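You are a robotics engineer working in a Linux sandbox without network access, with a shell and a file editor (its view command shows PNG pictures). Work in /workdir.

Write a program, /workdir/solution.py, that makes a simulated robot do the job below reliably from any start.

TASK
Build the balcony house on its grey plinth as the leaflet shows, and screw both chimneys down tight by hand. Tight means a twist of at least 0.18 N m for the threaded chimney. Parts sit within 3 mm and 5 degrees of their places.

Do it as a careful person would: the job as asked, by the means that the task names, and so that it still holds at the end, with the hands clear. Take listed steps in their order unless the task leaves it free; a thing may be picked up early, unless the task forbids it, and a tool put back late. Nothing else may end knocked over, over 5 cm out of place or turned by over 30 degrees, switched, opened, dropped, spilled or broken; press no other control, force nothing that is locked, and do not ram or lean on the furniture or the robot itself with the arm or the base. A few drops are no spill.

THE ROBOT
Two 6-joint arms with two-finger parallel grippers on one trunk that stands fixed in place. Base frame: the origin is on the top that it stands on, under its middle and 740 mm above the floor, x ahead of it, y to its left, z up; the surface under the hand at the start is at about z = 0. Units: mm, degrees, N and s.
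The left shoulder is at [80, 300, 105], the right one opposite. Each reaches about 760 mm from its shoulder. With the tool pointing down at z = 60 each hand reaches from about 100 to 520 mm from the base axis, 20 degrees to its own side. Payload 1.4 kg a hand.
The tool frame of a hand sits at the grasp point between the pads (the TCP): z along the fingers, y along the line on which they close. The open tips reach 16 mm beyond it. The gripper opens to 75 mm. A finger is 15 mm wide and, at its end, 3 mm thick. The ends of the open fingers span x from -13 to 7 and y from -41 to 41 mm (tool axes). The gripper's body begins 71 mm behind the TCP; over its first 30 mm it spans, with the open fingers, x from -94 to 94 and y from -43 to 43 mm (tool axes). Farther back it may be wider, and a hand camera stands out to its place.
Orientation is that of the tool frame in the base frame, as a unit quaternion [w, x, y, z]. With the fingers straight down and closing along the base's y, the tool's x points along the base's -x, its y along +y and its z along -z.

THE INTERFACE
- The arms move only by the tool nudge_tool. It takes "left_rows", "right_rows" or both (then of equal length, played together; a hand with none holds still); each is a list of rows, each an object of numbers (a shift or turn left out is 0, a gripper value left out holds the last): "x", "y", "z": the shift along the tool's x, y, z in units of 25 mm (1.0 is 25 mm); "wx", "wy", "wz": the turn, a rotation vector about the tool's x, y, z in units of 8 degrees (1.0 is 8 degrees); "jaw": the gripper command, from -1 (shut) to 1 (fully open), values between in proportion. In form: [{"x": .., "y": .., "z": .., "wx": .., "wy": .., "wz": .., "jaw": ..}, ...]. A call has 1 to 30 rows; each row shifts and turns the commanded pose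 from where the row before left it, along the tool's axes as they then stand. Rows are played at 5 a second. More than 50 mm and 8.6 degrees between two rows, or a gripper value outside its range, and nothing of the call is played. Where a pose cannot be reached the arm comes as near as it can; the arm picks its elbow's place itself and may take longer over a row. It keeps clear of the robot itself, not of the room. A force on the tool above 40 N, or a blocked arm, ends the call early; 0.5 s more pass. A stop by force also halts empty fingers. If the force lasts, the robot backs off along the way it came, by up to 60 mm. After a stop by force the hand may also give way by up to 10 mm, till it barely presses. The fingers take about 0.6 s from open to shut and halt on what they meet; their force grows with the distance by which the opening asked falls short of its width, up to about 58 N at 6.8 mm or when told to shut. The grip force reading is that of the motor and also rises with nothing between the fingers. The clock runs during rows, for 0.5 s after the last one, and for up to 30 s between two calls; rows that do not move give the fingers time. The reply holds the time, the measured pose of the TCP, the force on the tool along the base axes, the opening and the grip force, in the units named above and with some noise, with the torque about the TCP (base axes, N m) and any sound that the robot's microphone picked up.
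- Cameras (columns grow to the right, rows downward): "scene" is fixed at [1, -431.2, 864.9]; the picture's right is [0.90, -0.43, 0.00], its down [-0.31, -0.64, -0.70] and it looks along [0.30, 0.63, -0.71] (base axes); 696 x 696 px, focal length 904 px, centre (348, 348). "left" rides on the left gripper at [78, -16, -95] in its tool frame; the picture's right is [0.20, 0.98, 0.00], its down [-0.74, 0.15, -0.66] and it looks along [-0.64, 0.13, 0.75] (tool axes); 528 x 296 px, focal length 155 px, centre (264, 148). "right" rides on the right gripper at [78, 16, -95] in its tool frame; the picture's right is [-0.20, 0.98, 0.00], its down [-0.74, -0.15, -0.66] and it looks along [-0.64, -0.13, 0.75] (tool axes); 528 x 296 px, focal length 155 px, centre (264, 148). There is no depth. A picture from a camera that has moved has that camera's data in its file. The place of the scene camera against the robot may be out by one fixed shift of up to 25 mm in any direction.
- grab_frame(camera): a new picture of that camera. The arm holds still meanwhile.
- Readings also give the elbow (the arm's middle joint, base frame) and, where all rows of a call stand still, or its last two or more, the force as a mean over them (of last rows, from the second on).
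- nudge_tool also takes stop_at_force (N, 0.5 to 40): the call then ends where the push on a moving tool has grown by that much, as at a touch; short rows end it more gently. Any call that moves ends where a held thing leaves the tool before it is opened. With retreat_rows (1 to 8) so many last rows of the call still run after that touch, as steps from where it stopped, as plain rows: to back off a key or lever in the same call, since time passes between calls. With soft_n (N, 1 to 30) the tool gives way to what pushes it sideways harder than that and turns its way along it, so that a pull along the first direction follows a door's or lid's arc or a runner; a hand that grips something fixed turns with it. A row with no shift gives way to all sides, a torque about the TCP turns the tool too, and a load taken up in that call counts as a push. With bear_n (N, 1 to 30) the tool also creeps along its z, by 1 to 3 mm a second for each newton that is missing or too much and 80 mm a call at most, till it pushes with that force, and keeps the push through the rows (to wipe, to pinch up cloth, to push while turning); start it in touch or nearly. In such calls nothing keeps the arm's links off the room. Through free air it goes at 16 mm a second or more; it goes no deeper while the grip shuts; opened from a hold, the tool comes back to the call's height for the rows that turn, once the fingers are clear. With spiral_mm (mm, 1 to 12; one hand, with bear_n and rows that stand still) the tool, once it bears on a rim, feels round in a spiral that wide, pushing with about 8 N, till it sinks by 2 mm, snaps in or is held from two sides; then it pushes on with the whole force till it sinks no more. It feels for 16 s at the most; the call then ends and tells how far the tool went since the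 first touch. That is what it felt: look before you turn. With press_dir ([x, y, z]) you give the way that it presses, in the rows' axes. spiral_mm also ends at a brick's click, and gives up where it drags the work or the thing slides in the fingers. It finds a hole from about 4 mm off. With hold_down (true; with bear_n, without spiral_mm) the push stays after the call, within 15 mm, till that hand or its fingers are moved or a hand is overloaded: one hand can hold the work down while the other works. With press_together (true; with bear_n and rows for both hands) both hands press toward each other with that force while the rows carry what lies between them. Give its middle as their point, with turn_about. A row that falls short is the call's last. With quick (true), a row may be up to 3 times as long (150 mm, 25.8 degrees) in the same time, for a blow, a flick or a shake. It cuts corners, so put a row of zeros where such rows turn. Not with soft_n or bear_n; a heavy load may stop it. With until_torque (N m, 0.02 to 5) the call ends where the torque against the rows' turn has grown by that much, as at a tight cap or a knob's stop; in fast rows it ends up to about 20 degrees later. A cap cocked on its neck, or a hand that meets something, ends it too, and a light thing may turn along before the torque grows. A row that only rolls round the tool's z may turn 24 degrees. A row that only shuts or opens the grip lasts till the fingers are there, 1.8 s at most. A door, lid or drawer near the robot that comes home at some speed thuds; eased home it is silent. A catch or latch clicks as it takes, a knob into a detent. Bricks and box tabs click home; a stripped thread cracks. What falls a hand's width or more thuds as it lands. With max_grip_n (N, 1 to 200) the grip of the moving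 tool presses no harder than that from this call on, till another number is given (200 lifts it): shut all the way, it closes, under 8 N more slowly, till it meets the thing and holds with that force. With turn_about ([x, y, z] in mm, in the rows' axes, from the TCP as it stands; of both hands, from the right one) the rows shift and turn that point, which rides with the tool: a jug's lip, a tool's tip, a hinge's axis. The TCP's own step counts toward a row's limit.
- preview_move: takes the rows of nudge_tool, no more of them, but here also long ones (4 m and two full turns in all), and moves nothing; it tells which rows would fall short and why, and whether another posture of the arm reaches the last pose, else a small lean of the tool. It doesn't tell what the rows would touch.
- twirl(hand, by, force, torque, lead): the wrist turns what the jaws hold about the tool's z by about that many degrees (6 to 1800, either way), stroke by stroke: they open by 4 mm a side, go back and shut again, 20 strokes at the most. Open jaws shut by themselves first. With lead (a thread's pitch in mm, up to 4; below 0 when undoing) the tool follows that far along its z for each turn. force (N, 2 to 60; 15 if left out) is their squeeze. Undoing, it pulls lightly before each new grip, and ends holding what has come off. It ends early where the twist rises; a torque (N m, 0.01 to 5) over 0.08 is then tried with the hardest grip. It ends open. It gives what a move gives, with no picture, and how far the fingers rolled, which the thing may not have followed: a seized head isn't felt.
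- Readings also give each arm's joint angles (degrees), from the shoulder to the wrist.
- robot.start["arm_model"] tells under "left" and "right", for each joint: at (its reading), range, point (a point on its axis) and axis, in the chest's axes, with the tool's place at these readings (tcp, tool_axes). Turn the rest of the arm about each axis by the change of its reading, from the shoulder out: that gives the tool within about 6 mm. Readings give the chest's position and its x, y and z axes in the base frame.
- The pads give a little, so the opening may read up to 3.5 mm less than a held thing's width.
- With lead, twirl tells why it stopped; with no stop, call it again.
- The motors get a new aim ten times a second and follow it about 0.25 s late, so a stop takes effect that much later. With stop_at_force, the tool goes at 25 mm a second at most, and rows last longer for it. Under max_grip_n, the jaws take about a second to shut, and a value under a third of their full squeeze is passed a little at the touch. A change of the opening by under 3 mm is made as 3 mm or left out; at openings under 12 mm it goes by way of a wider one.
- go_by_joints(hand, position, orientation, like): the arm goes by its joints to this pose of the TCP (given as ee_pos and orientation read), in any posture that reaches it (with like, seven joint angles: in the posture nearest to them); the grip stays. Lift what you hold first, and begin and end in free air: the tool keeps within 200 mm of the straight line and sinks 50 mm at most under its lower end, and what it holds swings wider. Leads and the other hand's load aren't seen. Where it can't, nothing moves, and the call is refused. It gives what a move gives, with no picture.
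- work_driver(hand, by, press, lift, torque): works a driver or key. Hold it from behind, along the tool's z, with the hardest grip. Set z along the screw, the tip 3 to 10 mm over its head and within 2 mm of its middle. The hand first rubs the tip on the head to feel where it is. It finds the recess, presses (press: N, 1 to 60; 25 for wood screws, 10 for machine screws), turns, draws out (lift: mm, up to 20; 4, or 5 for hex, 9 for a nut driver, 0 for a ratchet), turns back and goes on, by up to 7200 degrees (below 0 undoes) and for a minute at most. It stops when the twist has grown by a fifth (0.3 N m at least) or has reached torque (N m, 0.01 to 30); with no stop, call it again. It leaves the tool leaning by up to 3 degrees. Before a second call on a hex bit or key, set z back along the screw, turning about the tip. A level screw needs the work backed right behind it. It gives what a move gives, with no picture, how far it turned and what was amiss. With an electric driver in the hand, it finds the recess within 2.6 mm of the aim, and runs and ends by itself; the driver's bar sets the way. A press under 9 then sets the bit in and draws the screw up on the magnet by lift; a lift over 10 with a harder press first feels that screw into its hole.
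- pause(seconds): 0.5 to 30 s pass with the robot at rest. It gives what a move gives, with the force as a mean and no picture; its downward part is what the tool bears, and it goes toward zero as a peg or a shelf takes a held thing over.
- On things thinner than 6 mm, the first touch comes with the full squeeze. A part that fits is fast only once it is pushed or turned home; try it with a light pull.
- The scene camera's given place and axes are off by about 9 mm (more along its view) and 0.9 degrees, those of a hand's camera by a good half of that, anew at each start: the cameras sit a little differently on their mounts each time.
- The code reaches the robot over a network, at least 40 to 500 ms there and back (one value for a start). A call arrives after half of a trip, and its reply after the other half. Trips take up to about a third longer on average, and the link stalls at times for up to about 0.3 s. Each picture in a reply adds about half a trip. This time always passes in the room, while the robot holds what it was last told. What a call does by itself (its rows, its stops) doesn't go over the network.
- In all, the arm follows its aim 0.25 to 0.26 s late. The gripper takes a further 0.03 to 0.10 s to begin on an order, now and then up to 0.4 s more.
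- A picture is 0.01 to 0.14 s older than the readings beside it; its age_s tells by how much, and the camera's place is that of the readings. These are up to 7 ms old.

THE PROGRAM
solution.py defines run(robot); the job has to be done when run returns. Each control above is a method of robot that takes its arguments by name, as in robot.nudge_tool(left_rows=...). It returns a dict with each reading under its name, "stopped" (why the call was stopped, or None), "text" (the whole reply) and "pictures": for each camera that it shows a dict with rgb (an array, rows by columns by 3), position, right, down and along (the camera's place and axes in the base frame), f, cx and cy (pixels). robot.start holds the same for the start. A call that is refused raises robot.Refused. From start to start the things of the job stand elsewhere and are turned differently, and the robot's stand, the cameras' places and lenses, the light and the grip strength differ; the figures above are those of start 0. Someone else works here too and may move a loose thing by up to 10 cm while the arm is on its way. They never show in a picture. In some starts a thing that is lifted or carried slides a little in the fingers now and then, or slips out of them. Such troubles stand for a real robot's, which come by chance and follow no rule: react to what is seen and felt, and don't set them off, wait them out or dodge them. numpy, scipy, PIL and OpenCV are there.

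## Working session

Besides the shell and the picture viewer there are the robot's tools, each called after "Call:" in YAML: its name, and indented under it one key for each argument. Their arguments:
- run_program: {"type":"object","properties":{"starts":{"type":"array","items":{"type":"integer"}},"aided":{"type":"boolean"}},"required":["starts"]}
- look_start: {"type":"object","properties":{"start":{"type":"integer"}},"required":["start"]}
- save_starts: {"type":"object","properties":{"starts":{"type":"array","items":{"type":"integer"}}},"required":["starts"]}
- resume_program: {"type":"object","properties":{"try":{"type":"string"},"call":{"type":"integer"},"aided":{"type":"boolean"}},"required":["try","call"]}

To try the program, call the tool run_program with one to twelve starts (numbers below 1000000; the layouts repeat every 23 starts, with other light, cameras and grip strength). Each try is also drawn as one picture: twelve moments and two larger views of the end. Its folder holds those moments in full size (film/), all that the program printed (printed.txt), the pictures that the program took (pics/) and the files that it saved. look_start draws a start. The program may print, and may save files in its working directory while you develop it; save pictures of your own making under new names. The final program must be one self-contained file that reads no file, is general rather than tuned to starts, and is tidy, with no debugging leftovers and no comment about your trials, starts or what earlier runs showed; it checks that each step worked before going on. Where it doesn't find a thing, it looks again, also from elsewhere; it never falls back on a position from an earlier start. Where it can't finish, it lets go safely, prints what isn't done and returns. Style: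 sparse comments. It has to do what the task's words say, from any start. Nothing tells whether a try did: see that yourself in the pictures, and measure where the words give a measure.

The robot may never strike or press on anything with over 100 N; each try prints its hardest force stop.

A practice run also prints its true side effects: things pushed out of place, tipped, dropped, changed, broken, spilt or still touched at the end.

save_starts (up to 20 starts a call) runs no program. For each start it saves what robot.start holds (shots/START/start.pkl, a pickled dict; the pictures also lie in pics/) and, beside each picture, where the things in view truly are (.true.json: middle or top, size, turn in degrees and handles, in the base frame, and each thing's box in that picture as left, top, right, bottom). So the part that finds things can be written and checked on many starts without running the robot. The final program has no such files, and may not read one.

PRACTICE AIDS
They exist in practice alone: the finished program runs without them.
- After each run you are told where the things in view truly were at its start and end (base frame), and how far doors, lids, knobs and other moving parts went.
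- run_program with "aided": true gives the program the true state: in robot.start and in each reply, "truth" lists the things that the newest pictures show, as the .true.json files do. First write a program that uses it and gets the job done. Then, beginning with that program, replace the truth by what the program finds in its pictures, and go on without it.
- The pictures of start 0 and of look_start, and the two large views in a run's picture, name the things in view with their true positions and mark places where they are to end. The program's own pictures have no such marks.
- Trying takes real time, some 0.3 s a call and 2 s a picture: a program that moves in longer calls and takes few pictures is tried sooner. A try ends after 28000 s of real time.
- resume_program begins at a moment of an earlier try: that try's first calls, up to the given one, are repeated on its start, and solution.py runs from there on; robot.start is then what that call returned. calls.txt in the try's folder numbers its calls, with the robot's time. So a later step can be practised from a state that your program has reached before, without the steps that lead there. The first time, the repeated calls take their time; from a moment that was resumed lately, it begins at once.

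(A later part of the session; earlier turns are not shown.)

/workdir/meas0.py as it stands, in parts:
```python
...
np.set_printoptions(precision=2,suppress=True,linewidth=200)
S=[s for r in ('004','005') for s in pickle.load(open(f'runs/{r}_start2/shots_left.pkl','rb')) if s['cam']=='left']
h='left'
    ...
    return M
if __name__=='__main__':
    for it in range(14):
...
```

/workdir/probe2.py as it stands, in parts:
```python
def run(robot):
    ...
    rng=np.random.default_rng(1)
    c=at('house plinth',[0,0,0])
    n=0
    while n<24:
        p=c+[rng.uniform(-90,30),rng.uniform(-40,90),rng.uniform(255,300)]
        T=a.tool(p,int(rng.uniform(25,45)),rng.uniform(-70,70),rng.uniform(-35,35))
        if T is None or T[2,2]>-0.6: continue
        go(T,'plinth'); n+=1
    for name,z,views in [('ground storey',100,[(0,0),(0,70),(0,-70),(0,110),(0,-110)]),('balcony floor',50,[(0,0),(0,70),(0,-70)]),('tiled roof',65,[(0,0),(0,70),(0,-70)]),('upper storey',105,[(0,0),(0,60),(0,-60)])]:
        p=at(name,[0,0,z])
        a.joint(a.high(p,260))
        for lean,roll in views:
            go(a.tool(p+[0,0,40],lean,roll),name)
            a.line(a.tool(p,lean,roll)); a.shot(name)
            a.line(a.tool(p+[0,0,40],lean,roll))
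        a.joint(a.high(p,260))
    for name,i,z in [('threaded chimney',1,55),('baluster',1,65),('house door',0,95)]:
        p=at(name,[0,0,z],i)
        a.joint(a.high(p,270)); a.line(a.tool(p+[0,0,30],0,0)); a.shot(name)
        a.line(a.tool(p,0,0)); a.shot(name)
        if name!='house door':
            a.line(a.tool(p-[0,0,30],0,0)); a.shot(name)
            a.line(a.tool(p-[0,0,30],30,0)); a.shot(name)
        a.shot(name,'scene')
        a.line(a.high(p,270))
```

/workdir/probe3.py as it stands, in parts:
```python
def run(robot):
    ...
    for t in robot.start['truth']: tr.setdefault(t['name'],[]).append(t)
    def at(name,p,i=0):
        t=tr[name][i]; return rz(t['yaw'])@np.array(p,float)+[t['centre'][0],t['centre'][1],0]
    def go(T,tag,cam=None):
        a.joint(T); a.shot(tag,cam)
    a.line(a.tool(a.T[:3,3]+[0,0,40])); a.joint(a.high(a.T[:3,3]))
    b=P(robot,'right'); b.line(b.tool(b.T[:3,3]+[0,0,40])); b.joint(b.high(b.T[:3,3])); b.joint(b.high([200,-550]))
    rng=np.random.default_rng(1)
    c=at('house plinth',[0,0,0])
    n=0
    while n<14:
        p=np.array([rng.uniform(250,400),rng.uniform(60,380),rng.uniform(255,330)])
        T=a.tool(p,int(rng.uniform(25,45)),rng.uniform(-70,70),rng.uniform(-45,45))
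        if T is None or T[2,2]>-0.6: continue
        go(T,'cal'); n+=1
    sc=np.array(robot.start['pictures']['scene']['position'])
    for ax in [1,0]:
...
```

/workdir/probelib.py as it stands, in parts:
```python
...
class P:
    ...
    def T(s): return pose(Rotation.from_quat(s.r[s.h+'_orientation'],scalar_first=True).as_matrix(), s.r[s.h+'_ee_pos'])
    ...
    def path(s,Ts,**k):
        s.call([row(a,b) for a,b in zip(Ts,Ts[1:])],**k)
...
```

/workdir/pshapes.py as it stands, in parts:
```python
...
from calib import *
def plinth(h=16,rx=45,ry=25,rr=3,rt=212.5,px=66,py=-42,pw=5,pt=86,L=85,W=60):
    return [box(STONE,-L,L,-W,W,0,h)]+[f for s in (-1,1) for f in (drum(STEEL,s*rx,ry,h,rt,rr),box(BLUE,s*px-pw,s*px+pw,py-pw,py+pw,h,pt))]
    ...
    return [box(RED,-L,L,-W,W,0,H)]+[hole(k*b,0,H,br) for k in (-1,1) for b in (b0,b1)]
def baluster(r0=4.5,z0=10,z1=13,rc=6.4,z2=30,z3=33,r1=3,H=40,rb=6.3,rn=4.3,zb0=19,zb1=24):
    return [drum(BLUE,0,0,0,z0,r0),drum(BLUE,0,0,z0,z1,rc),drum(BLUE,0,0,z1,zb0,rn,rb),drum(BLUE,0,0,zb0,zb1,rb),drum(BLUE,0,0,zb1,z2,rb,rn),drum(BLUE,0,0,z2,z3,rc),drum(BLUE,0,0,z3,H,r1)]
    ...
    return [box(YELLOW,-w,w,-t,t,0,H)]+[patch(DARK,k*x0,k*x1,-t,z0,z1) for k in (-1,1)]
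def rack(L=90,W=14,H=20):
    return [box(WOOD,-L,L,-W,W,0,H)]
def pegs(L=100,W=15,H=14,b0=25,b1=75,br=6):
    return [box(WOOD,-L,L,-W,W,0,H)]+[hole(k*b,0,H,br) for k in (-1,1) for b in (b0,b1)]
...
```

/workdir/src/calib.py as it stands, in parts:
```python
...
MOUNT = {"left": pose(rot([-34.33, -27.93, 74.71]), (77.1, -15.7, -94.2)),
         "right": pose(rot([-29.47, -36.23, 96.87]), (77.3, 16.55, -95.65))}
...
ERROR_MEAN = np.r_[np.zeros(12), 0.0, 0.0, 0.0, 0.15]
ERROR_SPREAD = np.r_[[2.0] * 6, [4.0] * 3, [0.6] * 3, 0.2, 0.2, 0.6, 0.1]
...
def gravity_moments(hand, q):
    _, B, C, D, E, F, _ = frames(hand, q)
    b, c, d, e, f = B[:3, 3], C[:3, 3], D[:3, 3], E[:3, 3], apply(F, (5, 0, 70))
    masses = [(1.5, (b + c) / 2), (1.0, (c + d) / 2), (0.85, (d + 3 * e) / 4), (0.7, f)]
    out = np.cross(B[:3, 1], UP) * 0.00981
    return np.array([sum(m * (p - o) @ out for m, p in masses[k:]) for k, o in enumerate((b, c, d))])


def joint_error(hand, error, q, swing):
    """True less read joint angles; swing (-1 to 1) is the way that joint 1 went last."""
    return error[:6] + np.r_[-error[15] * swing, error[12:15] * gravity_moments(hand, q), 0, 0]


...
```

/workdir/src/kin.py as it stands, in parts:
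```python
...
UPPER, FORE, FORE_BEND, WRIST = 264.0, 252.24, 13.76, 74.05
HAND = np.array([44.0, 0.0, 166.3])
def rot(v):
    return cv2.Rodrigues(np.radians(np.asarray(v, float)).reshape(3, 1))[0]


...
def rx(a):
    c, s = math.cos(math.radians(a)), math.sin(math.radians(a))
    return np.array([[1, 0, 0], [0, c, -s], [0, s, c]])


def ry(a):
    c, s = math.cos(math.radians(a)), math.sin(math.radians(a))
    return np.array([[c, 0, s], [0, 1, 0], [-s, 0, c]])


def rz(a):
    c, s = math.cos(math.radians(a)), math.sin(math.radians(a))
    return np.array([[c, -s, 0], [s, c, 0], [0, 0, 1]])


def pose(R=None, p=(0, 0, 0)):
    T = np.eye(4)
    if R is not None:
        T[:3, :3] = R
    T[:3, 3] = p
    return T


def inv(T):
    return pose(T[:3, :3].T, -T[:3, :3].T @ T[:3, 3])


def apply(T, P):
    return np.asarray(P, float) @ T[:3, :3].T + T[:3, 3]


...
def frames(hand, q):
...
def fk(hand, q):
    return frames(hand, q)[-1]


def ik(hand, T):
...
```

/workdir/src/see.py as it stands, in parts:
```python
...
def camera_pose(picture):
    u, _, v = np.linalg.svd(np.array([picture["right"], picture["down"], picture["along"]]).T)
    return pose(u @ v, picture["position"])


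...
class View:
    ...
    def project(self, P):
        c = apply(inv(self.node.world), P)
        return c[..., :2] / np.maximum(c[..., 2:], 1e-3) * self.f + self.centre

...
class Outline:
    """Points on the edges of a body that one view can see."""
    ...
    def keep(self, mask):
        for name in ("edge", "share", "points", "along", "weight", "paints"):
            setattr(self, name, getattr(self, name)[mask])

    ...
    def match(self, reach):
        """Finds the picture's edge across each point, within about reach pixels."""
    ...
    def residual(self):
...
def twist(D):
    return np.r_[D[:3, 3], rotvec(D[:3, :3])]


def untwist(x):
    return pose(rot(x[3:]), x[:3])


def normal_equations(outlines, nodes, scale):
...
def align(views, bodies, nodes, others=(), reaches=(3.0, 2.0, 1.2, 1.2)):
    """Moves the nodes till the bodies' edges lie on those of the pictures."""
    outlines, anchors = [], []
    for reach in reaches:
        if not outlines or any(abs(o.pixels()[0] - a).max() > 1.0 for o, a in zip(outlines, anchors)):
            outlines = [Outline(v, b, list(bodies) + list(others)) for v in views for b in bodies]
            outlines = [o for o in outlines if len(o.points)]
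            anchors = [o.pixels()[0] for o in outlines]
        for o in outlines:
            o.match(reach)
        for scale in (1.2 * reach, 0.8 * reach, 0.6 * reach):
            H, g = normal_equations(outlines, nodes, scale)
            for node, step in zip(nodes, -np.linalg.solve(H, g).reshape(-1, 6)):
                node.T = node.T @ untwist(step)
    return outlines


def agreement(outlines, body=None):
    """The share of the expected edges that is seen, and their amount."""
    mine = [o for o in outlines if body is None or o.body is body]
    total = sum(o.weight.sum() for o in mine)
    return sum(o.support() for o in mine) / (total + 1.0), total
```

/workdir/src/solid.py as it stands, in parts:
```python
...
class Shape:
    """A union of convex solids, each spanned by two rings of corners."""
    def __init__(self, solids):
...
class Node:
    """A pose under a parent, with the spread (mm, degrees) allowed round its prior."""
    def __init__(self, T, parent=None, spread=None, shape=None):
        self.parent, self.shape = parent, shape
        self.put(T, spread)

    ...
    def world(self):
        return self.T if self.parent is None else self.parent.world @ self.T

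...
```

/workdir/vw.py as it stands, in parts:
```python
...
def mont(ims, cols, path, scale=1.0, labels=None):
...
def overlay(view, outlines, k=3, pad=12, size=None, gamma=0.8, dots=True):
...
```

View /workdir/v/a.png

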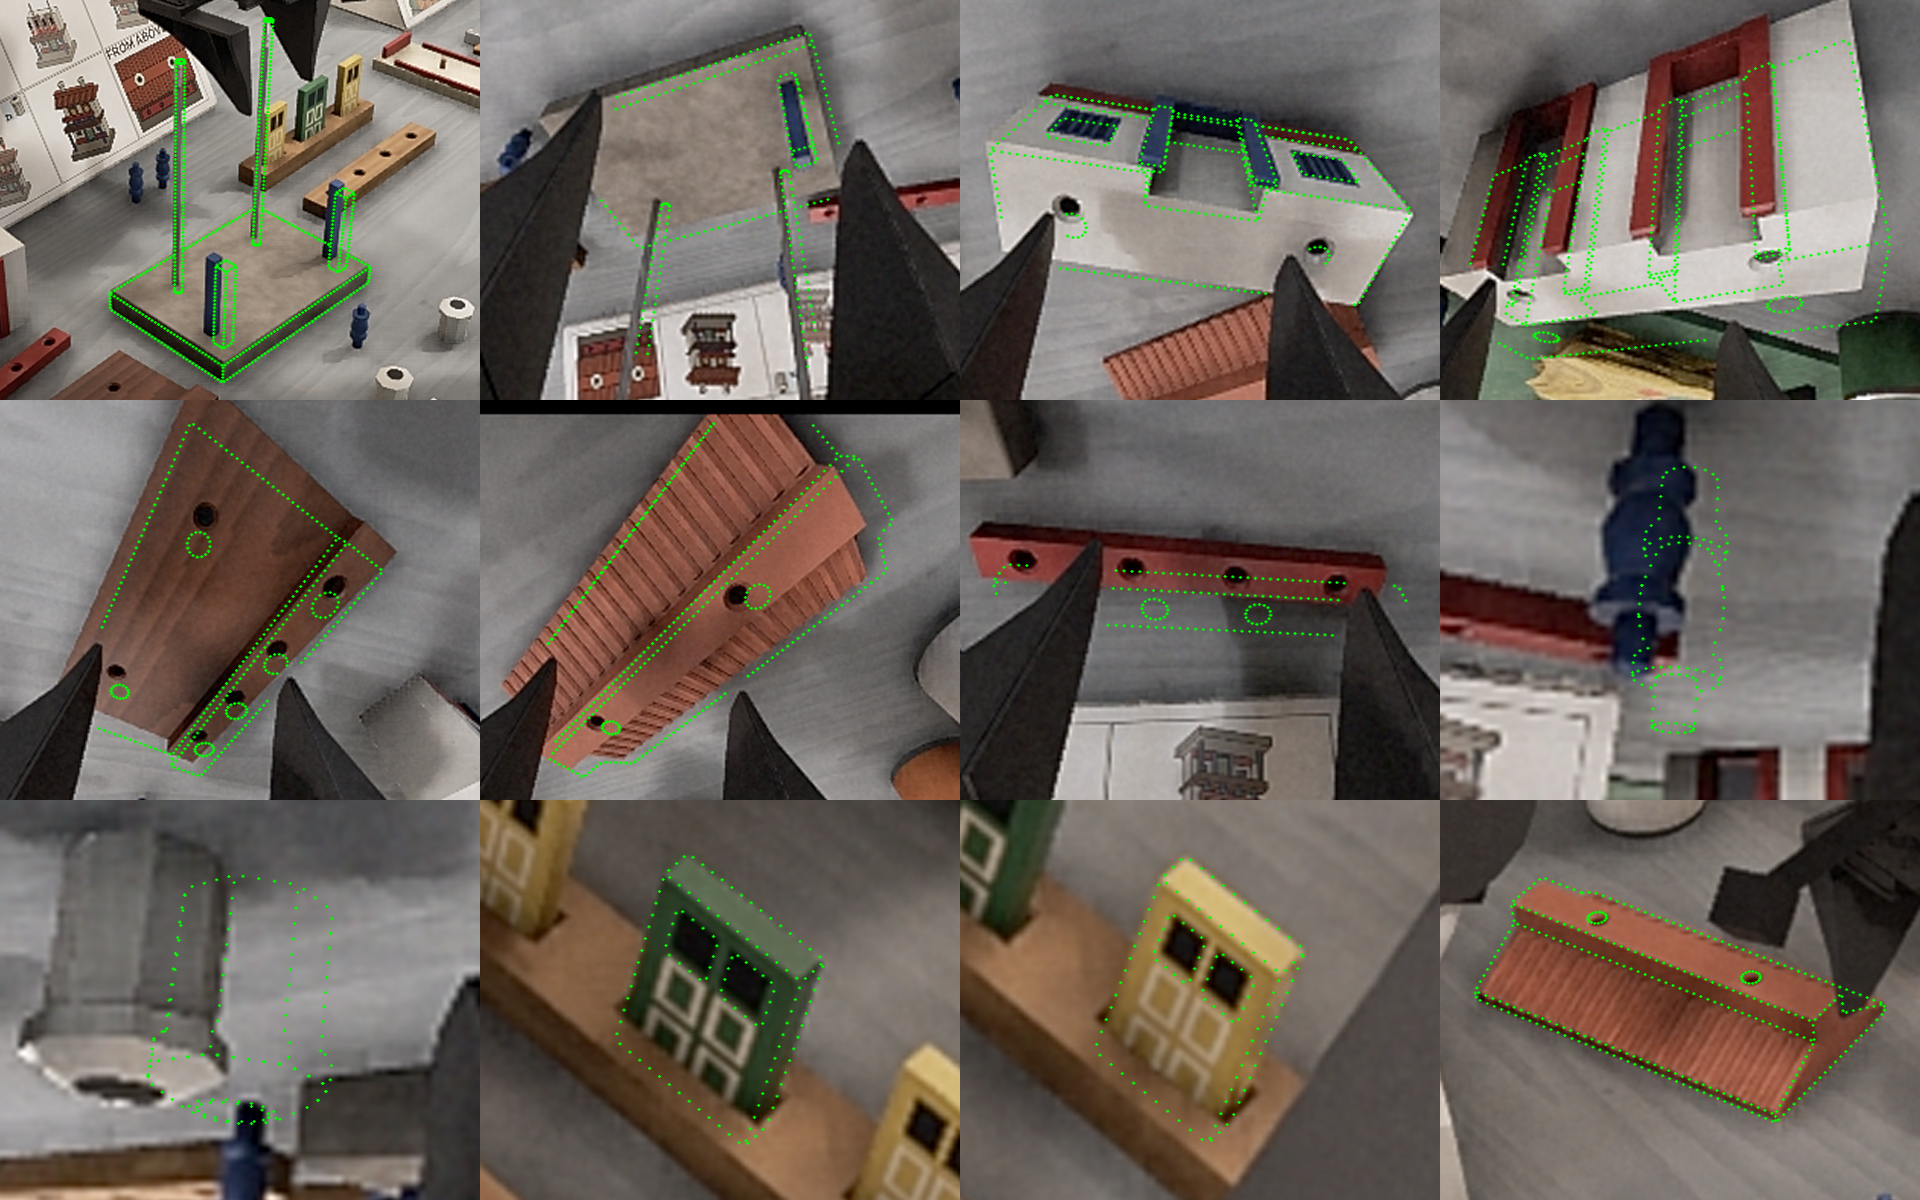

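```bash
cd /workdir; cat > meas1.py <<'EOF'
import os; os.environ['OPENBLAS_NUM_THREADS']='1'
from pshapes import *
from vw import *
import json, inspect, itertools, pickle, glob
from scipy.optimize import least_squares
np.set_printoptions(precision=2,suppress=True,linewidth=200)
FN={'house plinth':plinth,'ground storey':ground,'upper storey':upper,'balcony floor':floor,'tiled roof':roof,'handrail':rail,'baluster':baluster,'threaded chimney':chimney,'house door':door,'balcony shutter':shutter}
PAR={f.__name__:{k:v.default for k,v in inspect.signature(f).parameters.items()} for f in list(FN.values())+[rack,pegs,leaflet]}
if os.path.exists('par.json'):
    for k,v in json.load(open('par.json')).items(): PAR[k].update({a:b for a,b in v.items() if a in PAR[k]})
SH={k:Shape(globals()[k](**PAR[k])) for k in PAR}
def bodies_of(tr):
    out=[]
    for t in tr:
        if t['name'] in FN and t['tilt']<5:
            k=FN[t['name']].__name__
            b=Node(pose(rz(t['yaw']),[*t['centre'][:2],t['foot_top_z'][0]]),None,[.3,.3,.1,.03,.03,.3],SH[k]); b.kind=k; b.box=t.get('box'); out.append(b)
            if k=='door':
                for kk,d in (('rack',(0,0)),('pegs',(-80,0)),('leaflet',(209,205))):
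                    b=Node(pose(rz(-90),[*np.add(t['centre'][:2],d),0]),None,[.3,.3,.1,.03,.03,.3],SH[kk]); b.kind=kk; b.box=None; out.append(b)
    return out
def fingers(w):
    o=[box(ROBOT,-102,9,-62,62,-92,-58)]
    for k in(-1,1):
        a=np.array([[-70,w/2-1,-60],[10,w/2-1,-60],[10,w/2+24,-60],[-70,w/2+24,-60]])*[1,k,1]; b=np.array([[-6,w/2-2,16],[10,w/2-2,16],[10,w/2+5,16],[-6,w/2+5,16]])*[1,k,1]
        o.append((ROBOT,a,b,'sharp'))
    return Shape(o)
def boxres(v):
    r=[]
    for b in v.bodies:
        q=b.box
        if q and min(q[:2])>0 and q[2]<v.size[0] and q[3]<v.size[1]:
            uv=v.project(apply(b.world,b.shape.corners)); r+=list((np.r_[uv.min(0),uv.max(0)]-q).clip(-60,60))
    return r
def scene_views():
    SV=[]
    for st in range(26):
        p=pickle.load(open(f'shots/{st}/start.pkl','rb'))['pictures']['scene']; tr=json.load(open(f'shots/{st}/pics/000_scene.true.json'))['things']
        v=View(p,Node(camera_pose(p))); v.bodies=bodies_of(tr); C=v.node.T
        def res(d):
            v.node.T=C@untwist(d); return np.r_[boxres(v),d/[20,20,30,2,2,2]]
        d=least_squares(res,least_squares(res,np.zeros(6),loss='soft_l1').x,loss='cauchy').x; v.node.put(C@untwist(d),[20,20,20,2,2,2]); v.d=d; SV.append(v)
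    return SV
def hand_views(files):
    S=[s for r in files for s in pickle.load(open(r,'rb')) if s['cam']!='scene']; h=S[0]['h']
    V=[View(s['pic'],Node(camera_pose(s['pic']))) for s in S]; sw=0; ql=None
    for s,v in zip(S,V):
        v.q=ik(h,v.node.T@inv(MOUNT[h])); sw=0 if ql is None else float(np.clip(sw+(v.q[0]-ql[0])/0.2,-1,1)); v.sw=sw; ql=v.q
        v.bodies=bodies_of(s['truth']); v.tag=s['tag']; v.h=h
    def res(e):
        r=[]
        for v in V:
            v.node.T=fk(h,v.q+joint_error(h,e,v.q,v.sw))@MOUNT[h]@untwist(e[6:12]); r+=boxres(v)
        return np.r_[r,(e-ERROR_MEAN)/ERROR_SPREAD]
    o=least_squares(res,ERROR_MEAN,loss='soft_l1',max_nfev=15); e=o.x; print(e,np.median(abs(res(e))))
    for s,v in zip(S,V):
        v.node.put(v.node.T,[1.5,1.5,1.5,.4,.4,.4]); v.robot_bodies=[Node(inv(MOUNT[h]@untwist(e[6:12])),v.node,None,fingers(s['w']))]
    return V,e
if __name__=='__main__':
    SV=scene_views(); HV,e=hand_views([f'runs/{r}_start2/shots_left.pkl' for r in ('004','005')])
    ims=[]
    for v,k in [(HV[80],'plinth'),(HV[27],'ground'),(HV[47],'upper'),(HV[35],'floor'),(HV[43],'roof'),(HV[88],'rail'),(HV[59],'baluster'),(HV[93],'chimney'),(SV[10],'rack'),(SV[10],'pegs'),(SV[5],'leaflet'),(SV[1],'leaflet')]:
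        bs=[b for b in v.bodies if b.kind==k]; b=min(bs,key=lambda b:np.linalg.norm(b.T[:3,3]-v.eye))
        ims.append(overlay(v,[Outline(v,b,v.bodies)],size=(480,400)))
    mont(ims,4,'v/a.png')
EOF
sed -i 's/px=66,py=-42/px=66,py=-33/' pshapes.py; time python3 meas1.py
```

```text
[0.   0.   0.   0.   0.   0.   0.   0.   0.   0.   0.   0.   0.   0.   0.   0.15] 0.0
real	0m3.067s
user	0m2.730s
sys	0m0.328s
```

View /workdir/v/a.png

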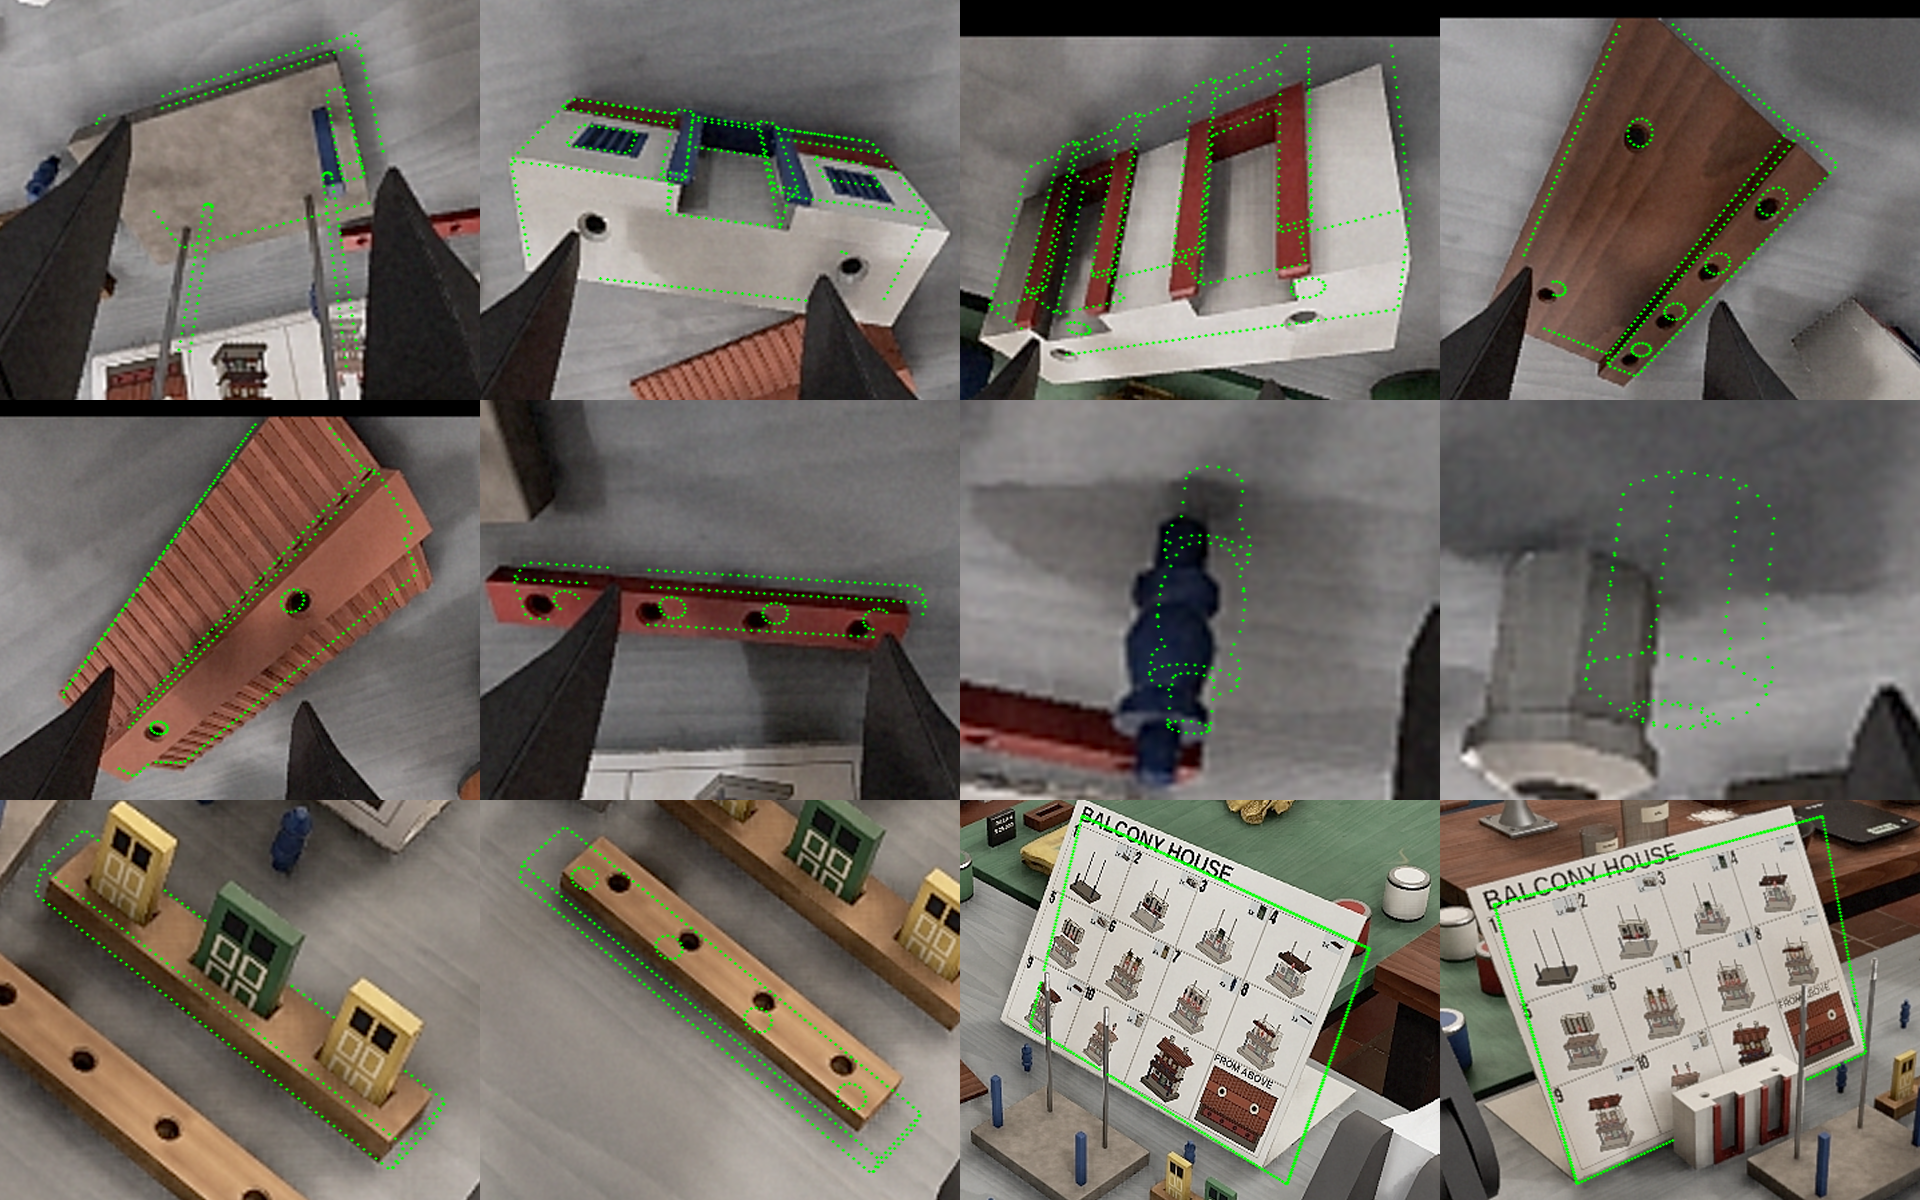

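```bash
cd /workdir; sed -i "s/('pegs',(-80,0))/('pegs',(-75,0))/; s/,('leaflet',(209,205))//" meas1.py; sed -i 's/def rack(L=90,W=14,H=20)/def rack(L=87,W=13,H=20)/; s/def pegs(L=100,W=15,H=14,b0=25,b1=75,br=6)/def pegs(L=84,W=13,H=14,b0=21,b1=63,br=6)/' pshapes.py
cat > meas2.py <<'EOF'
from meas1 import *
def camf(v,e): return fk(v.h,v.q+joint_error(v.h,e,v.q,v.sw))@MOUNT[v.h]@untwist(e[6:12])
def outl(v,minw=15):
    o=[Outline(v,b,v.bodies) for b in v.bodies if (v.f>300 or np.linalg.norm(b.T[:3,3]-v.eye)<380) and apply(inv(v.node.T),b.T[:3,3])[2]>20]
    return [k for k in o if k.weight.sum()>minw]
def edgecal(HV,e,reaches=(14,12,10,8,6,5,4,3,2,2)):
    e=e.copy()
    for reach in reaches:
        for v in HV:
            v.node.put(camf(v,e),[1e4]*6); v.o=outl(v)
            for o in v.o: o.match(reach)
        for it in range(2):
            A=np.diag(1/ERROR_SPREAD**2); b=A@(e-ERROR_MEAN)
            for v in HV:
                if not v.o: continue
                C=camf(v,e); v.node.put(C,[1e4]*6); M=np.array([twist(inv(C)@camf(v,e+0.01*d))/0.01 for d in np.eye(len(e))]).T
                H,g=normal_equations(v.o,[v.node],reach*0.7); A+=M.T@H@M; b+=M.T@g
            e-=np.linalg.solve(A,b)
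        print(reach,e,agreement([o for v in HV for o in v.o]))
    return e
if __name__=='__main__':
    HV,e=hand_views([f'runs/{r}_start2/shots_left.pkl' for r in ('004','005')])
    e=edgecal(HV,e); np.save('e2.npy',e)
EOF
time python3 meas2.py
```

```text
[0.   0.   0.   0.   0.   0.   0.   0.   0.   0.   0.   0.   0.   0.   0.   0.15] 0.0
14 [ 0.19  0.08 -0.5   1.04  0.23  0.52  2.1  -1.66  3.51  0.31  0.11 -0.11  0.   -0.02  0.27  0.16] (np.float64(0.09192932127947435), np.float64(25877.599994624376))
12 [ 0.34  0.85 -1.31  1.8   0.4   1.01  3.35 -3.03  5.3   0.32  0.26 -0.12 -0.03 -0.    0.59  0.18] (np.float64(0.13009191222802258), np.float64(26368.635011430433))
10 [ 0.41  1.8  -2.34  2.32  0.53  1.38  3.85 -3.79  6.06  0.25  0.36 -0.1  -0.07  0.08  0.6   0.18] (np.float64(0.17659402862013973), np.float64(26683.65068146911))
8 [ 0.45  2.36 -2.88  2.54  0.66  1.6   3.95 -4.49  6.1   0.08  0.41 -0.09 -0.1   0.12  0.58  0.19] (np.float64(0.19520588425971783), np.float64(26842.24167838361))
6 [ 0.49  2.6  -2.98  2.51  0.8   1.72  3.96 -4.55  5.66 -0.01  0.39 -0.12 -0.11  0.13  0.59  0.19] (np.float64(0.21211706537201647), np.float64(26891.865986397228))
5 [ 0.53  2.74 -2.95  2.42  0.94  1.77  4.03 -4.46  5.22 -0.05  0.33 -0.18 -0.12  0.13  0.61  0.19] (np.float64(0.22634912902854748), np.float64(26868.099399615006))
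4 [ 0.57  2.78 -2.84  2.3   1.07  1.81  4.04 -4.21  4.85 -0.04  0.28 -0.23 -0.12  0.13  0.63  0.18] (np.float64(0.24203405420811921), np.float64(26817.094318629974))
3 [ 0.59  2.81 -2.73  2.18  1.16  1.82  4.03 -3.91  4.49 -0.    0.23 -0.28 -0.12  0.12  0.64  0.18] (np.float64(0.2630344788377234), np.float64(26777.580682387063))
2 [ 0.6   2.79 -2.67  2.1   1.21  1.82  4.02 -3.71  4.33  0.02  0.19 -0.3  -0.12  0.12  0.65  0.18] (np.float64(0.28646956918789623), np.float64(26779.54464078121))
2 [ 0.61  2.77 -2.6   2.04  1.25  1.83  4.   -3.58  4.21  0.04  0.17 -0.32 -0.11  0.12  0.66  0.18] (np.float64(0.28856868064809355), np.float64(26762.870577088488))
real	0m23.895s
user	0m23.572s
sys	0m0.283s
```

```bash
cd /workdir; cat > meas3.py <<'EOF'
from meas2 import *
def shapefit(V,its,reach,prior=3.0,verbose=True):
    names=[(k,a) for k in PAR if k!='leaflet' for a in PAR[k]]; p0=np.array([PAR[k][a] for k,a in names],float)
    for it in range(its):
        for k in PAR: SH[k].__init__(globals()[k](**PAR[k]))
        D={k:[(names.index((k,a)),Shape(globals()[k](**{**PAR[k],a:PAR[k][a]+0.01}))) for a in PAR[k]] for k in PAR if k!='leaflet'}
        N=len(names); A=np.eye(N)/prior**2; b=A@(np.array([PAR[k][a] for k,a in names])-p0); keep=[]
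        for v in V:
            v.o=outl(v,8)
            if not v.o: continue
            nodes=[v.node]+[o.body for o in v.o]; n=6*len(nodes)
            H=np.zeros((n+N,n+N)); g=np.zeros(n+N)
            for j,o in enumerate(v.o):
                o.match(reach); miss,P,pull=o.residual(); sc=0.6*reach
                w=o.weight*o.force/(1+(miss/sc)**2)**2/(0.45*sc+0.2)**2
                J=np.zeros((len(miss),n+N))
                for k,sg in ((0,-1),(j+1,1)):
                    W=nodes[k].world; J[:,6*k:6*k+3]=sg*pull@W[:3,:3]; J[:,6*k+3:6*k+6]=sg*np.radians(np.cross(P-W[:3,3],pull))@W[:3,:3]
                pl=pull@o.body.world[:3,:3]; s=o.share[:,None]
                for i,S in D[o.body.kind]: J[:,n+i]=(pl*(S.a[o.edge]*(1-s)+S.b[o.edge]*s-o.points)).sum(1)/0.01
                H+=J.T@(J*w[:,None]); g+=J.T@(w*miss)
            for k,node in enumerate(nodes):
                H[6*k:6*k+6,6*k:6*k+6]+=node.info; g[6*k:6*k+6]+=node.info@twist(inv(node.prior)@node.T)
            Hi=np.linalg.inv(H[:n,:n]); v.H=np.linalg.inv(Hi[:6,:6]); v.ag=agreement(v.o)
            if v.ag[0]>0.4: A+=H[n:,n:]-H[n:,:n]@Hi@H[:n,n:]; b+=g[n:]-H[n:,:n]@Hi@g[:n]
            keep.append((nodes,Hi@g[:n],Hi@H[:n,n:]))
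        d=-np.linalg.solve(A,b)
        for (k,a),x in zip(names,d): PAR[k][a]+=float(x)
        for nodes,g,M in keep:
            for node,st in zip(nodes,-(g+M@d).reshape(-1,6)): node.T=node.T@untwist(st)
    for k in PAR: SH[k].__init__(globals()[k](**PAR[k]))
    if verbose:
        for k in PAR:
            os_=[o for v in V for o in v.o if o.body.kind==k]
            print(k,'%.2f'%agreement(os_)[0],' '.join(f'{a}={x:.1f}' for a,x in PAR[k].items()))
if __name__=='__main__':
    SV=scene_views(); shapefit(SV,4,4,verbose=False); shapefit(SV,4,2,verbose=False); shapefit(SV,3,1.2)
    HV,e=hand_views([f'runs/{r}_start2/shots_left.pkl' for r in ('004','005')]); e=np.load('e2.npy'); rng=np.random.default_rng(0)
    for v in HV:
        C=camf(v,e); best=None
        for t in range(6):
            v.node.put(C,[4,4,4,1,1,1]); v.node.T=C@untwist(rng.normal(size=6)*[2.5,2.5,2.5,.4,.4,.4]*(t>0))
            bs=[o.body for o in outl(v)]
            a=agreement(align([v],bs,[v.node],v.bodies,(6,4,3,2,1.5)))[0]
            if best is None or a>best[0]: best=(a,v.node.T)
            if a>0.55: break
        v.node.T=best[1]
    shapefit(SV+HV,3,2.5,verbose=False); shapefit(SV+HV,5,1.2)
    json.dump(PAR,open('par.json','w'))
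    print(np.array([v.ag[0] for v in HV if v.o]))
    pickle.dump([(v.q,v.sw,v.node.T,v.H,v.ag,v.tag) for v in HV if v.o],open('true2.pkl','wb'))
EOF
time python3 meas3.py
```

```text
plinth 0.84 h=18.5 rx=45.0 ry=27.9 rr=2.8 rt=210.9 px=68.0 py=-32.0 pw=4.1 pt=89.0 L=84.5 W=59.5
ground 0.61 L=70.0 b=23.4 f=-19.8 s=-10.5 w=18.4 H=69.3 fi=15.1 fo=22.9 ff=-23.1 ft=68.5 sill=3.8 band=18.9 w0=34.4 w1=55.7 wz0=29.6 wz1=54.5 hx=44.5 hy=1.0 hr=3.6
upper 0.59 L=70.0 b=23.2 f=-20.0 s=-10.6 c=30.0 w=14.5 H=71.5 fi=11.0 fo=18.9 ff=-23.3 ft=70.7 sill=4.4 hx=44.4 hy=-1.4 hr=3.5
floor 0.85 L=77.9 W=47.5 t=6.1 r=-27.6 H=17.0 hx=45.0 hy=22.4 hr=4.4 by=-37.6 b0=18.0 b1=54.0 br=4.6
roof 0.58 L=87.9 W=46.0 e=4.9 w=11.1 z=21.0 H=35.3 hx=44.9 hr=4.2 L2=88.0 hy=-0.8
rail 0.81 L=69.8 W=8.0 H=10.0 b0=18.1 b1=54.1 br=3.7
baluster 0.81 r0=3.6 z0=9.5 z1=13.6 rc=6.2 z2=29.2 z3=31.4 r1=2.8 H=38.2 rb=6.1 rn=3.9 zb0=17.4 zb1=19.8
chimney 0.76 r=10.2 z0=26.4 z1=26.4 rc=12.2 rt=5.3 H=29.6 hr=5.5
door 0.84 w=18.0 t=4.0 H=61.9 x0=1.4 x1=11.8 z0=39.6 z1=56.4
shutter 0.84 w=13.9 t=4.1 H=62.0 x0=1.2 x1=8.9 z0=42.3 z1=56.3
rack 0.89 L=84.9 W=15.0 H=17.2
pegs 0.57 L=84.8 W=10.0 H=13.6 b0=20.1 b1=62.9 br=7.4
leaflet 0.00 L=210.0 y1=0.0 H=265.0
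[0.   0.   0.   0.   0.   0.   0.   0.   0.   0.   0.   0.   0.   0.   0.   0.15] 0.0
plinth 0.81 h=18.8 rx=45.0 ry=28.0 rr=2.8 rt=211.3 px=68.0 py=-31.9 pw=4.2 pt=89.2 L=84.5 W=59.5
ground 0.70 L=70.0 b=23.2 f=-20.0 s=-10.5 w=18.5 H=69.5 fi=15.1 fo=22.9 ff=-23.3 ft=68.8 sill=4.1 band=19.3 w0=34.3 w1=55.8 wz0=29.8 wz1=54.8 hx=44.3 hy=1.3 hr=3.8
upper 0.66 L=70.0 b=23.2 f=-19.9 s=-10.5 c=30.0 w=14.5 H=71.7 fi=11.0 fo=18.9 ff=-23.3 ft=70.9 sill=4.6 hx=44.7 hy=-1.7 hr=3.5
floor 0.85 L=77.9 W=47.5 t=6.2 r=-27.5 H=17.3 hx=45.1 hy=22.8 hr=4.7 by=-37.3 b0=18.1 b1=54.0 br=4.8
roof 0.68 L=88.0 W=46.1 e=5.0 w=11.1 z=21.1 H=35.5 hx=44.8 hr=3.9 L2=87.9 hy=-1.5
rail 0.83 L=69.8 W=8.0 H=10.4 b0=18.0 b1=54.0 br=4.1
baluster 0.79 r0=3.5 z0=9.7 z1=14.4 rc=6.2 z2=29.1 z3=31.6 r1=2.8 H=38.4 rb=6.2 rn=4.4 zb0=17.9 zb1=19.4
chimney 0.68 r=10.1 z0=26.7 z1=26.7 rc=12.2 rt=5.4 H=29.9 hr=5.5
door 0.80 w=18.0 t=4.0 H=62.3 x0=1.4 x1=11.9 z0=39.9 z1=56.7
shutter 0.79 w=13.9 t=4.0 H=62.3 x0=1.2 x1=8.9 z0=42.6 z1=56.7
rack 0.88 L=84.9 W=15.0 H=17.3
pegs 0.57 L=84.9 W=8.9 H=13.2 b0=19.8 b1=63.2 br=8.5
leaflet 0.00 L=210.0 y1=0.0 H=265.0
[0.53 0.84 0.88 0.85 0.8  0.84 0.87 0.85 0.87 0.85 0.79 0.9  0.52 0.88 0.79 0.85 0.91 0.79 0.58 0.63 0.85 0.88 0.81 0.87 0.89 0.9  0.91 0.91 0.77 0.75 0.89 0.68 0.93 0.92 0.86 0.86 0.88 0.83 0.86
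 0.87 0.85 0.86 0.87 0.71 0.88 0.86 0.88 0.85 0.82 0.84 0.89 0.87 0.84 0.38 0.41 0.48 0.89 0.86 0.81 0.83 0.46 0.47 0.89 0.84 0.87 0.83 0.59 0.57 0.58 0.88 0.88 0.85 0.86 0.46 0.87 0.87 0.82 0.85
 0.89 0.89 0.89 0.83 0.84 0.52 0.62 0.35 0.37 0.62 0.44 0.84]
real	1m18.844s
user	1m18.349s
sys	0m0.420s
```

```bash
cd /workdir; cat > fiterr2.py <<'EOF'
from meas1 import *
D=[d for d in pickle.load(open('true2.pkl','rb')) if d[4][0]>0.75 and d[4][1]>150]; h='left'; print(len(D))
def fr(q,x):
    s=1
    A=pose(rot([x[0],x[1],0]),np.array((60,300,40))+x[2:5])@pose(rz(-q[0]),(0,0,65))
    B=A@pose(rx(x[5])@ry(q[1]),(20+x[6],x[7],0)); C=B@pose(rx(x[8])@rz(x[9])@ry(q[2]-FORE_BEND),(0,0,UPPER+x[10]))
    Dd=C@pose(rx(x[11])@rz(x[12])@ry(q[3]+FORE_BEND),(0,0,FORE+x[13])); E=Dd@pose(rz(x[14])@rx(-(q[4]-90)),(0,0,WRIST+x[15])); F=E@pose(rz(-q[5]))
    return E,F,F@pose(None,HAND)
def cam(d,x):
    q=d[0]; m=gravity_moments(h,q); E,F,T=frames(h,q)[4:]
    c=apply(F,(8,0,70))-F[:3,3]; tq=np.cross(c,[0,0,-0.007]); m5=-tq@E[:3,0]; m6=-tq@F[:3,2]
    ex=np.r_[0,x[32:35]*np.tanh(m/0.1),x[35]*m5+x[36]*np.tanh(m5/0.02),x[37]*np.tanh(m6/0.01)]
    return fr(q+joint_error(h,x[:16],q,d[1])+ex,x[16:32])[2]@MOUNT[h]@untwist(x[6:12])
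Ws=[np.linalg.cholesky(np.linalg.inv(np.linalg.inv(d[3])+np.diag([.3**2]*3+[.08**2]*3))).T for d in D]
def fit(name,idx,show=False):
    sp=np.r_[ERROR_SPREAD,1,1,5,5,5,1,3,3,1,1,3,1,1,3,1,3,.3,.3,.3,2,.3,.3]; idx=np.r_[np.arange(16),idx].astype(int)
    def full(y): x=np.zeros(38); x[idx]=y; return x
    def res(y): return np.r_[np.concatenate([W@twist(inv(d[2])@cam(d,full(y))) for d,W in zip(D,Ws)]),y/sp[idx]]
    o=least_squares(res,np.zeros(len(idx)),loss='soft_l1',max_nfev=8); x=full(o.x)
    R=np.array([twist(inv(d[2])@cam(d,x)) for d in D]); print(name,'cost %.0f'%o.cost,R.std(0),'\n  ',x[:16],o.x[16:])
    if show:
        for d,r in zip(D,R): print(d[5][:6],d[0],r)
fit('plain',[]); fit('base',[16,17,18,19,20]); fit('len',[26,29,31]); fit('play',range(32,38)); fit('base+play',[16,17,18,19,20,*range(32,38)]); fit('all',range(16,38))
EOF
time python3 fiterr2.py
```

```text
56
plain cost 1483 [3.55 3.39 2.95 0.33 0.34 0.4 ] 
   [-0.48  0.38  0.04  0.05  0.17  0.42  0.05  0.05  0.07  0.33  0.61 -0.18  0.06  0.17  0.16  0.04] []
base cost 1429 [3.2  3.07 2.8  0.39 0.38 0.43] 
   [-0.45  0.32  0.04  0.08  0.16  0.41  0.06  0.05  0.05  0.29  0.6  -0.19  0.05  0.15  0.17  0.06] [ 0.05  0.26  0.17  0.02 -0.01]
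len cost 1478 [3.53 3.38 2.93 0.33 0.34 0.4 ] 
   [-0.48  0.37  0.04  0.05  0.17  0.41  0.05  0.05  0.07  0.32  0.6  -0.18  0.05  0.17  0.15  0.04] [0.   0.11 0.02]
play cost 1404 [3.44 3.28 2.95 0.32 0.32 0.37] 
   [-0.45  0.31  0.04  0.07  0.17  0.42  0.05  0.05  0.05  0.27  0.59 -0.2   0.05  0.14  0.11  0.06] [ 0.31  0.04  0.16 -0.01 -0.13 -0.  ]
base+play cost 1373 [3.16 3.01 2.76 0.38 0.36 0.42] 
   [-0.45  0.27  0.04  0.08  0.17  0.41  0.05  0.04  0.04  0.25  0.59 -0.19  0.03  0.14  0.12  0.06] [ 0.05  0.23  0.16  0.01 -0.    0.27  0.03  0.16 -0.01 -0.13 -0.01]
all cost 782 [2.78 2.28 2.09 0.24 0.2  0.23] 
   [-0.07  0.88  0.07  0.41  0.38  0.43  0.3   0.21  0.42  0.36  1.08 -0.52 -0.01  0.06  0.42  0.11] [-0.08 -0.6   1.96 -0.07 -0.14 -0.51  0.77 -0.17  0.5  -0.06 -0.    0.19  0.    0.65 -0.31  0.15  0.82  0.06  0.11  0.    0.03  0.07]
real	0m20.408s
user	0m20.273s
sys	0m0.074s
```

```bash
cd /workdir; sed -i "s/o=least_squares(res,np.zeros(len(idx)),loss='soft_l1',max_nfev=8)/o=least_squares(res,least_squares(res,np.zeros(len(idx)),x_scale=100*sp[idx],max_nfev=4).x,loss='soft_l1',max_nfev=6)/" fiterr2.py; time python3 fiterr2.py
```

```text
56
plain cost 1030 [2.85 2.25 2.01 0.4  0.32 0.36] 
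   [ 0.16  1.26 -3.11  2.44  0.31  1.4   4.83 -4.44  9.24  0.4   0.63  0.05 -0.02  0.28  0.51  0.1 ] []
base cost 144 [0.59 0.75 0.73 0.11 0.13 0.12] 
   [ 0.16  0.64 -0.42  1.86  0.49  1.6   2.95 -0.49  3.79  0.21  0.37 -0.03  0.04  0.18  0.43  0.14] [-0.17 -1.22 10.78  0.88 -4.41]
len cost 968 [2.81 1.97 2.06 0.38 0.3  0.34] 
   [ 0.07  0.53 -1.64  2.25  0.36  1.36  3.92 -2.96  4.11  0.29  0.56  0.04  0.01  0.15  0.52  0.09] [-0.58  5.34  3.37]
play cost 1027 [2.86 2.25 1.98 0.39 0.32 0.37] 
   [ 0.16  1.24 -3.25  2.47  0.31  1.41  4.79 -4.61  9.38  0.37  0.62  0.05 -0.02  0.31  0.79  0.09] [ 0.02 -0.04 -0.19  0.14 -0.05  0.03]
base+play cost 137 [0.6  0.77 0.7  0.11 0.13 0.1 ] 
   [ 0.17  0.64 -0.57  1.94  0.51  1.61  3.   -1.22  4.47  0.26  0.37 -0.03  0.04  0.19  0.49  0.14] [-0.18 -1.25 10.8   0.85 -3.83  0.01 -0.01 -0.01  0.86  0.01  0.08]
all cost 118 [0.47 0.75 0.55 0.11 0.11 0.09] 
   [ 0.15  0.56 -0.34  1.75  0.23  1.5   2.95 -1.03  4.44  0.26  0.39 -0.02  0.04  0.18  0.44  0.14] [-0.19 -1.22 10.66  0.89 -3.07 -0.05  0.69 -0.72  0.13  0.06 -1.14  0.04  0.18 -0.48 -0.1  -1.04  0.01 -0.01  0.02  0.7   0.02  0.08]
real	0m27.175s
user	0m27.071s
sys	0m0.076s
```

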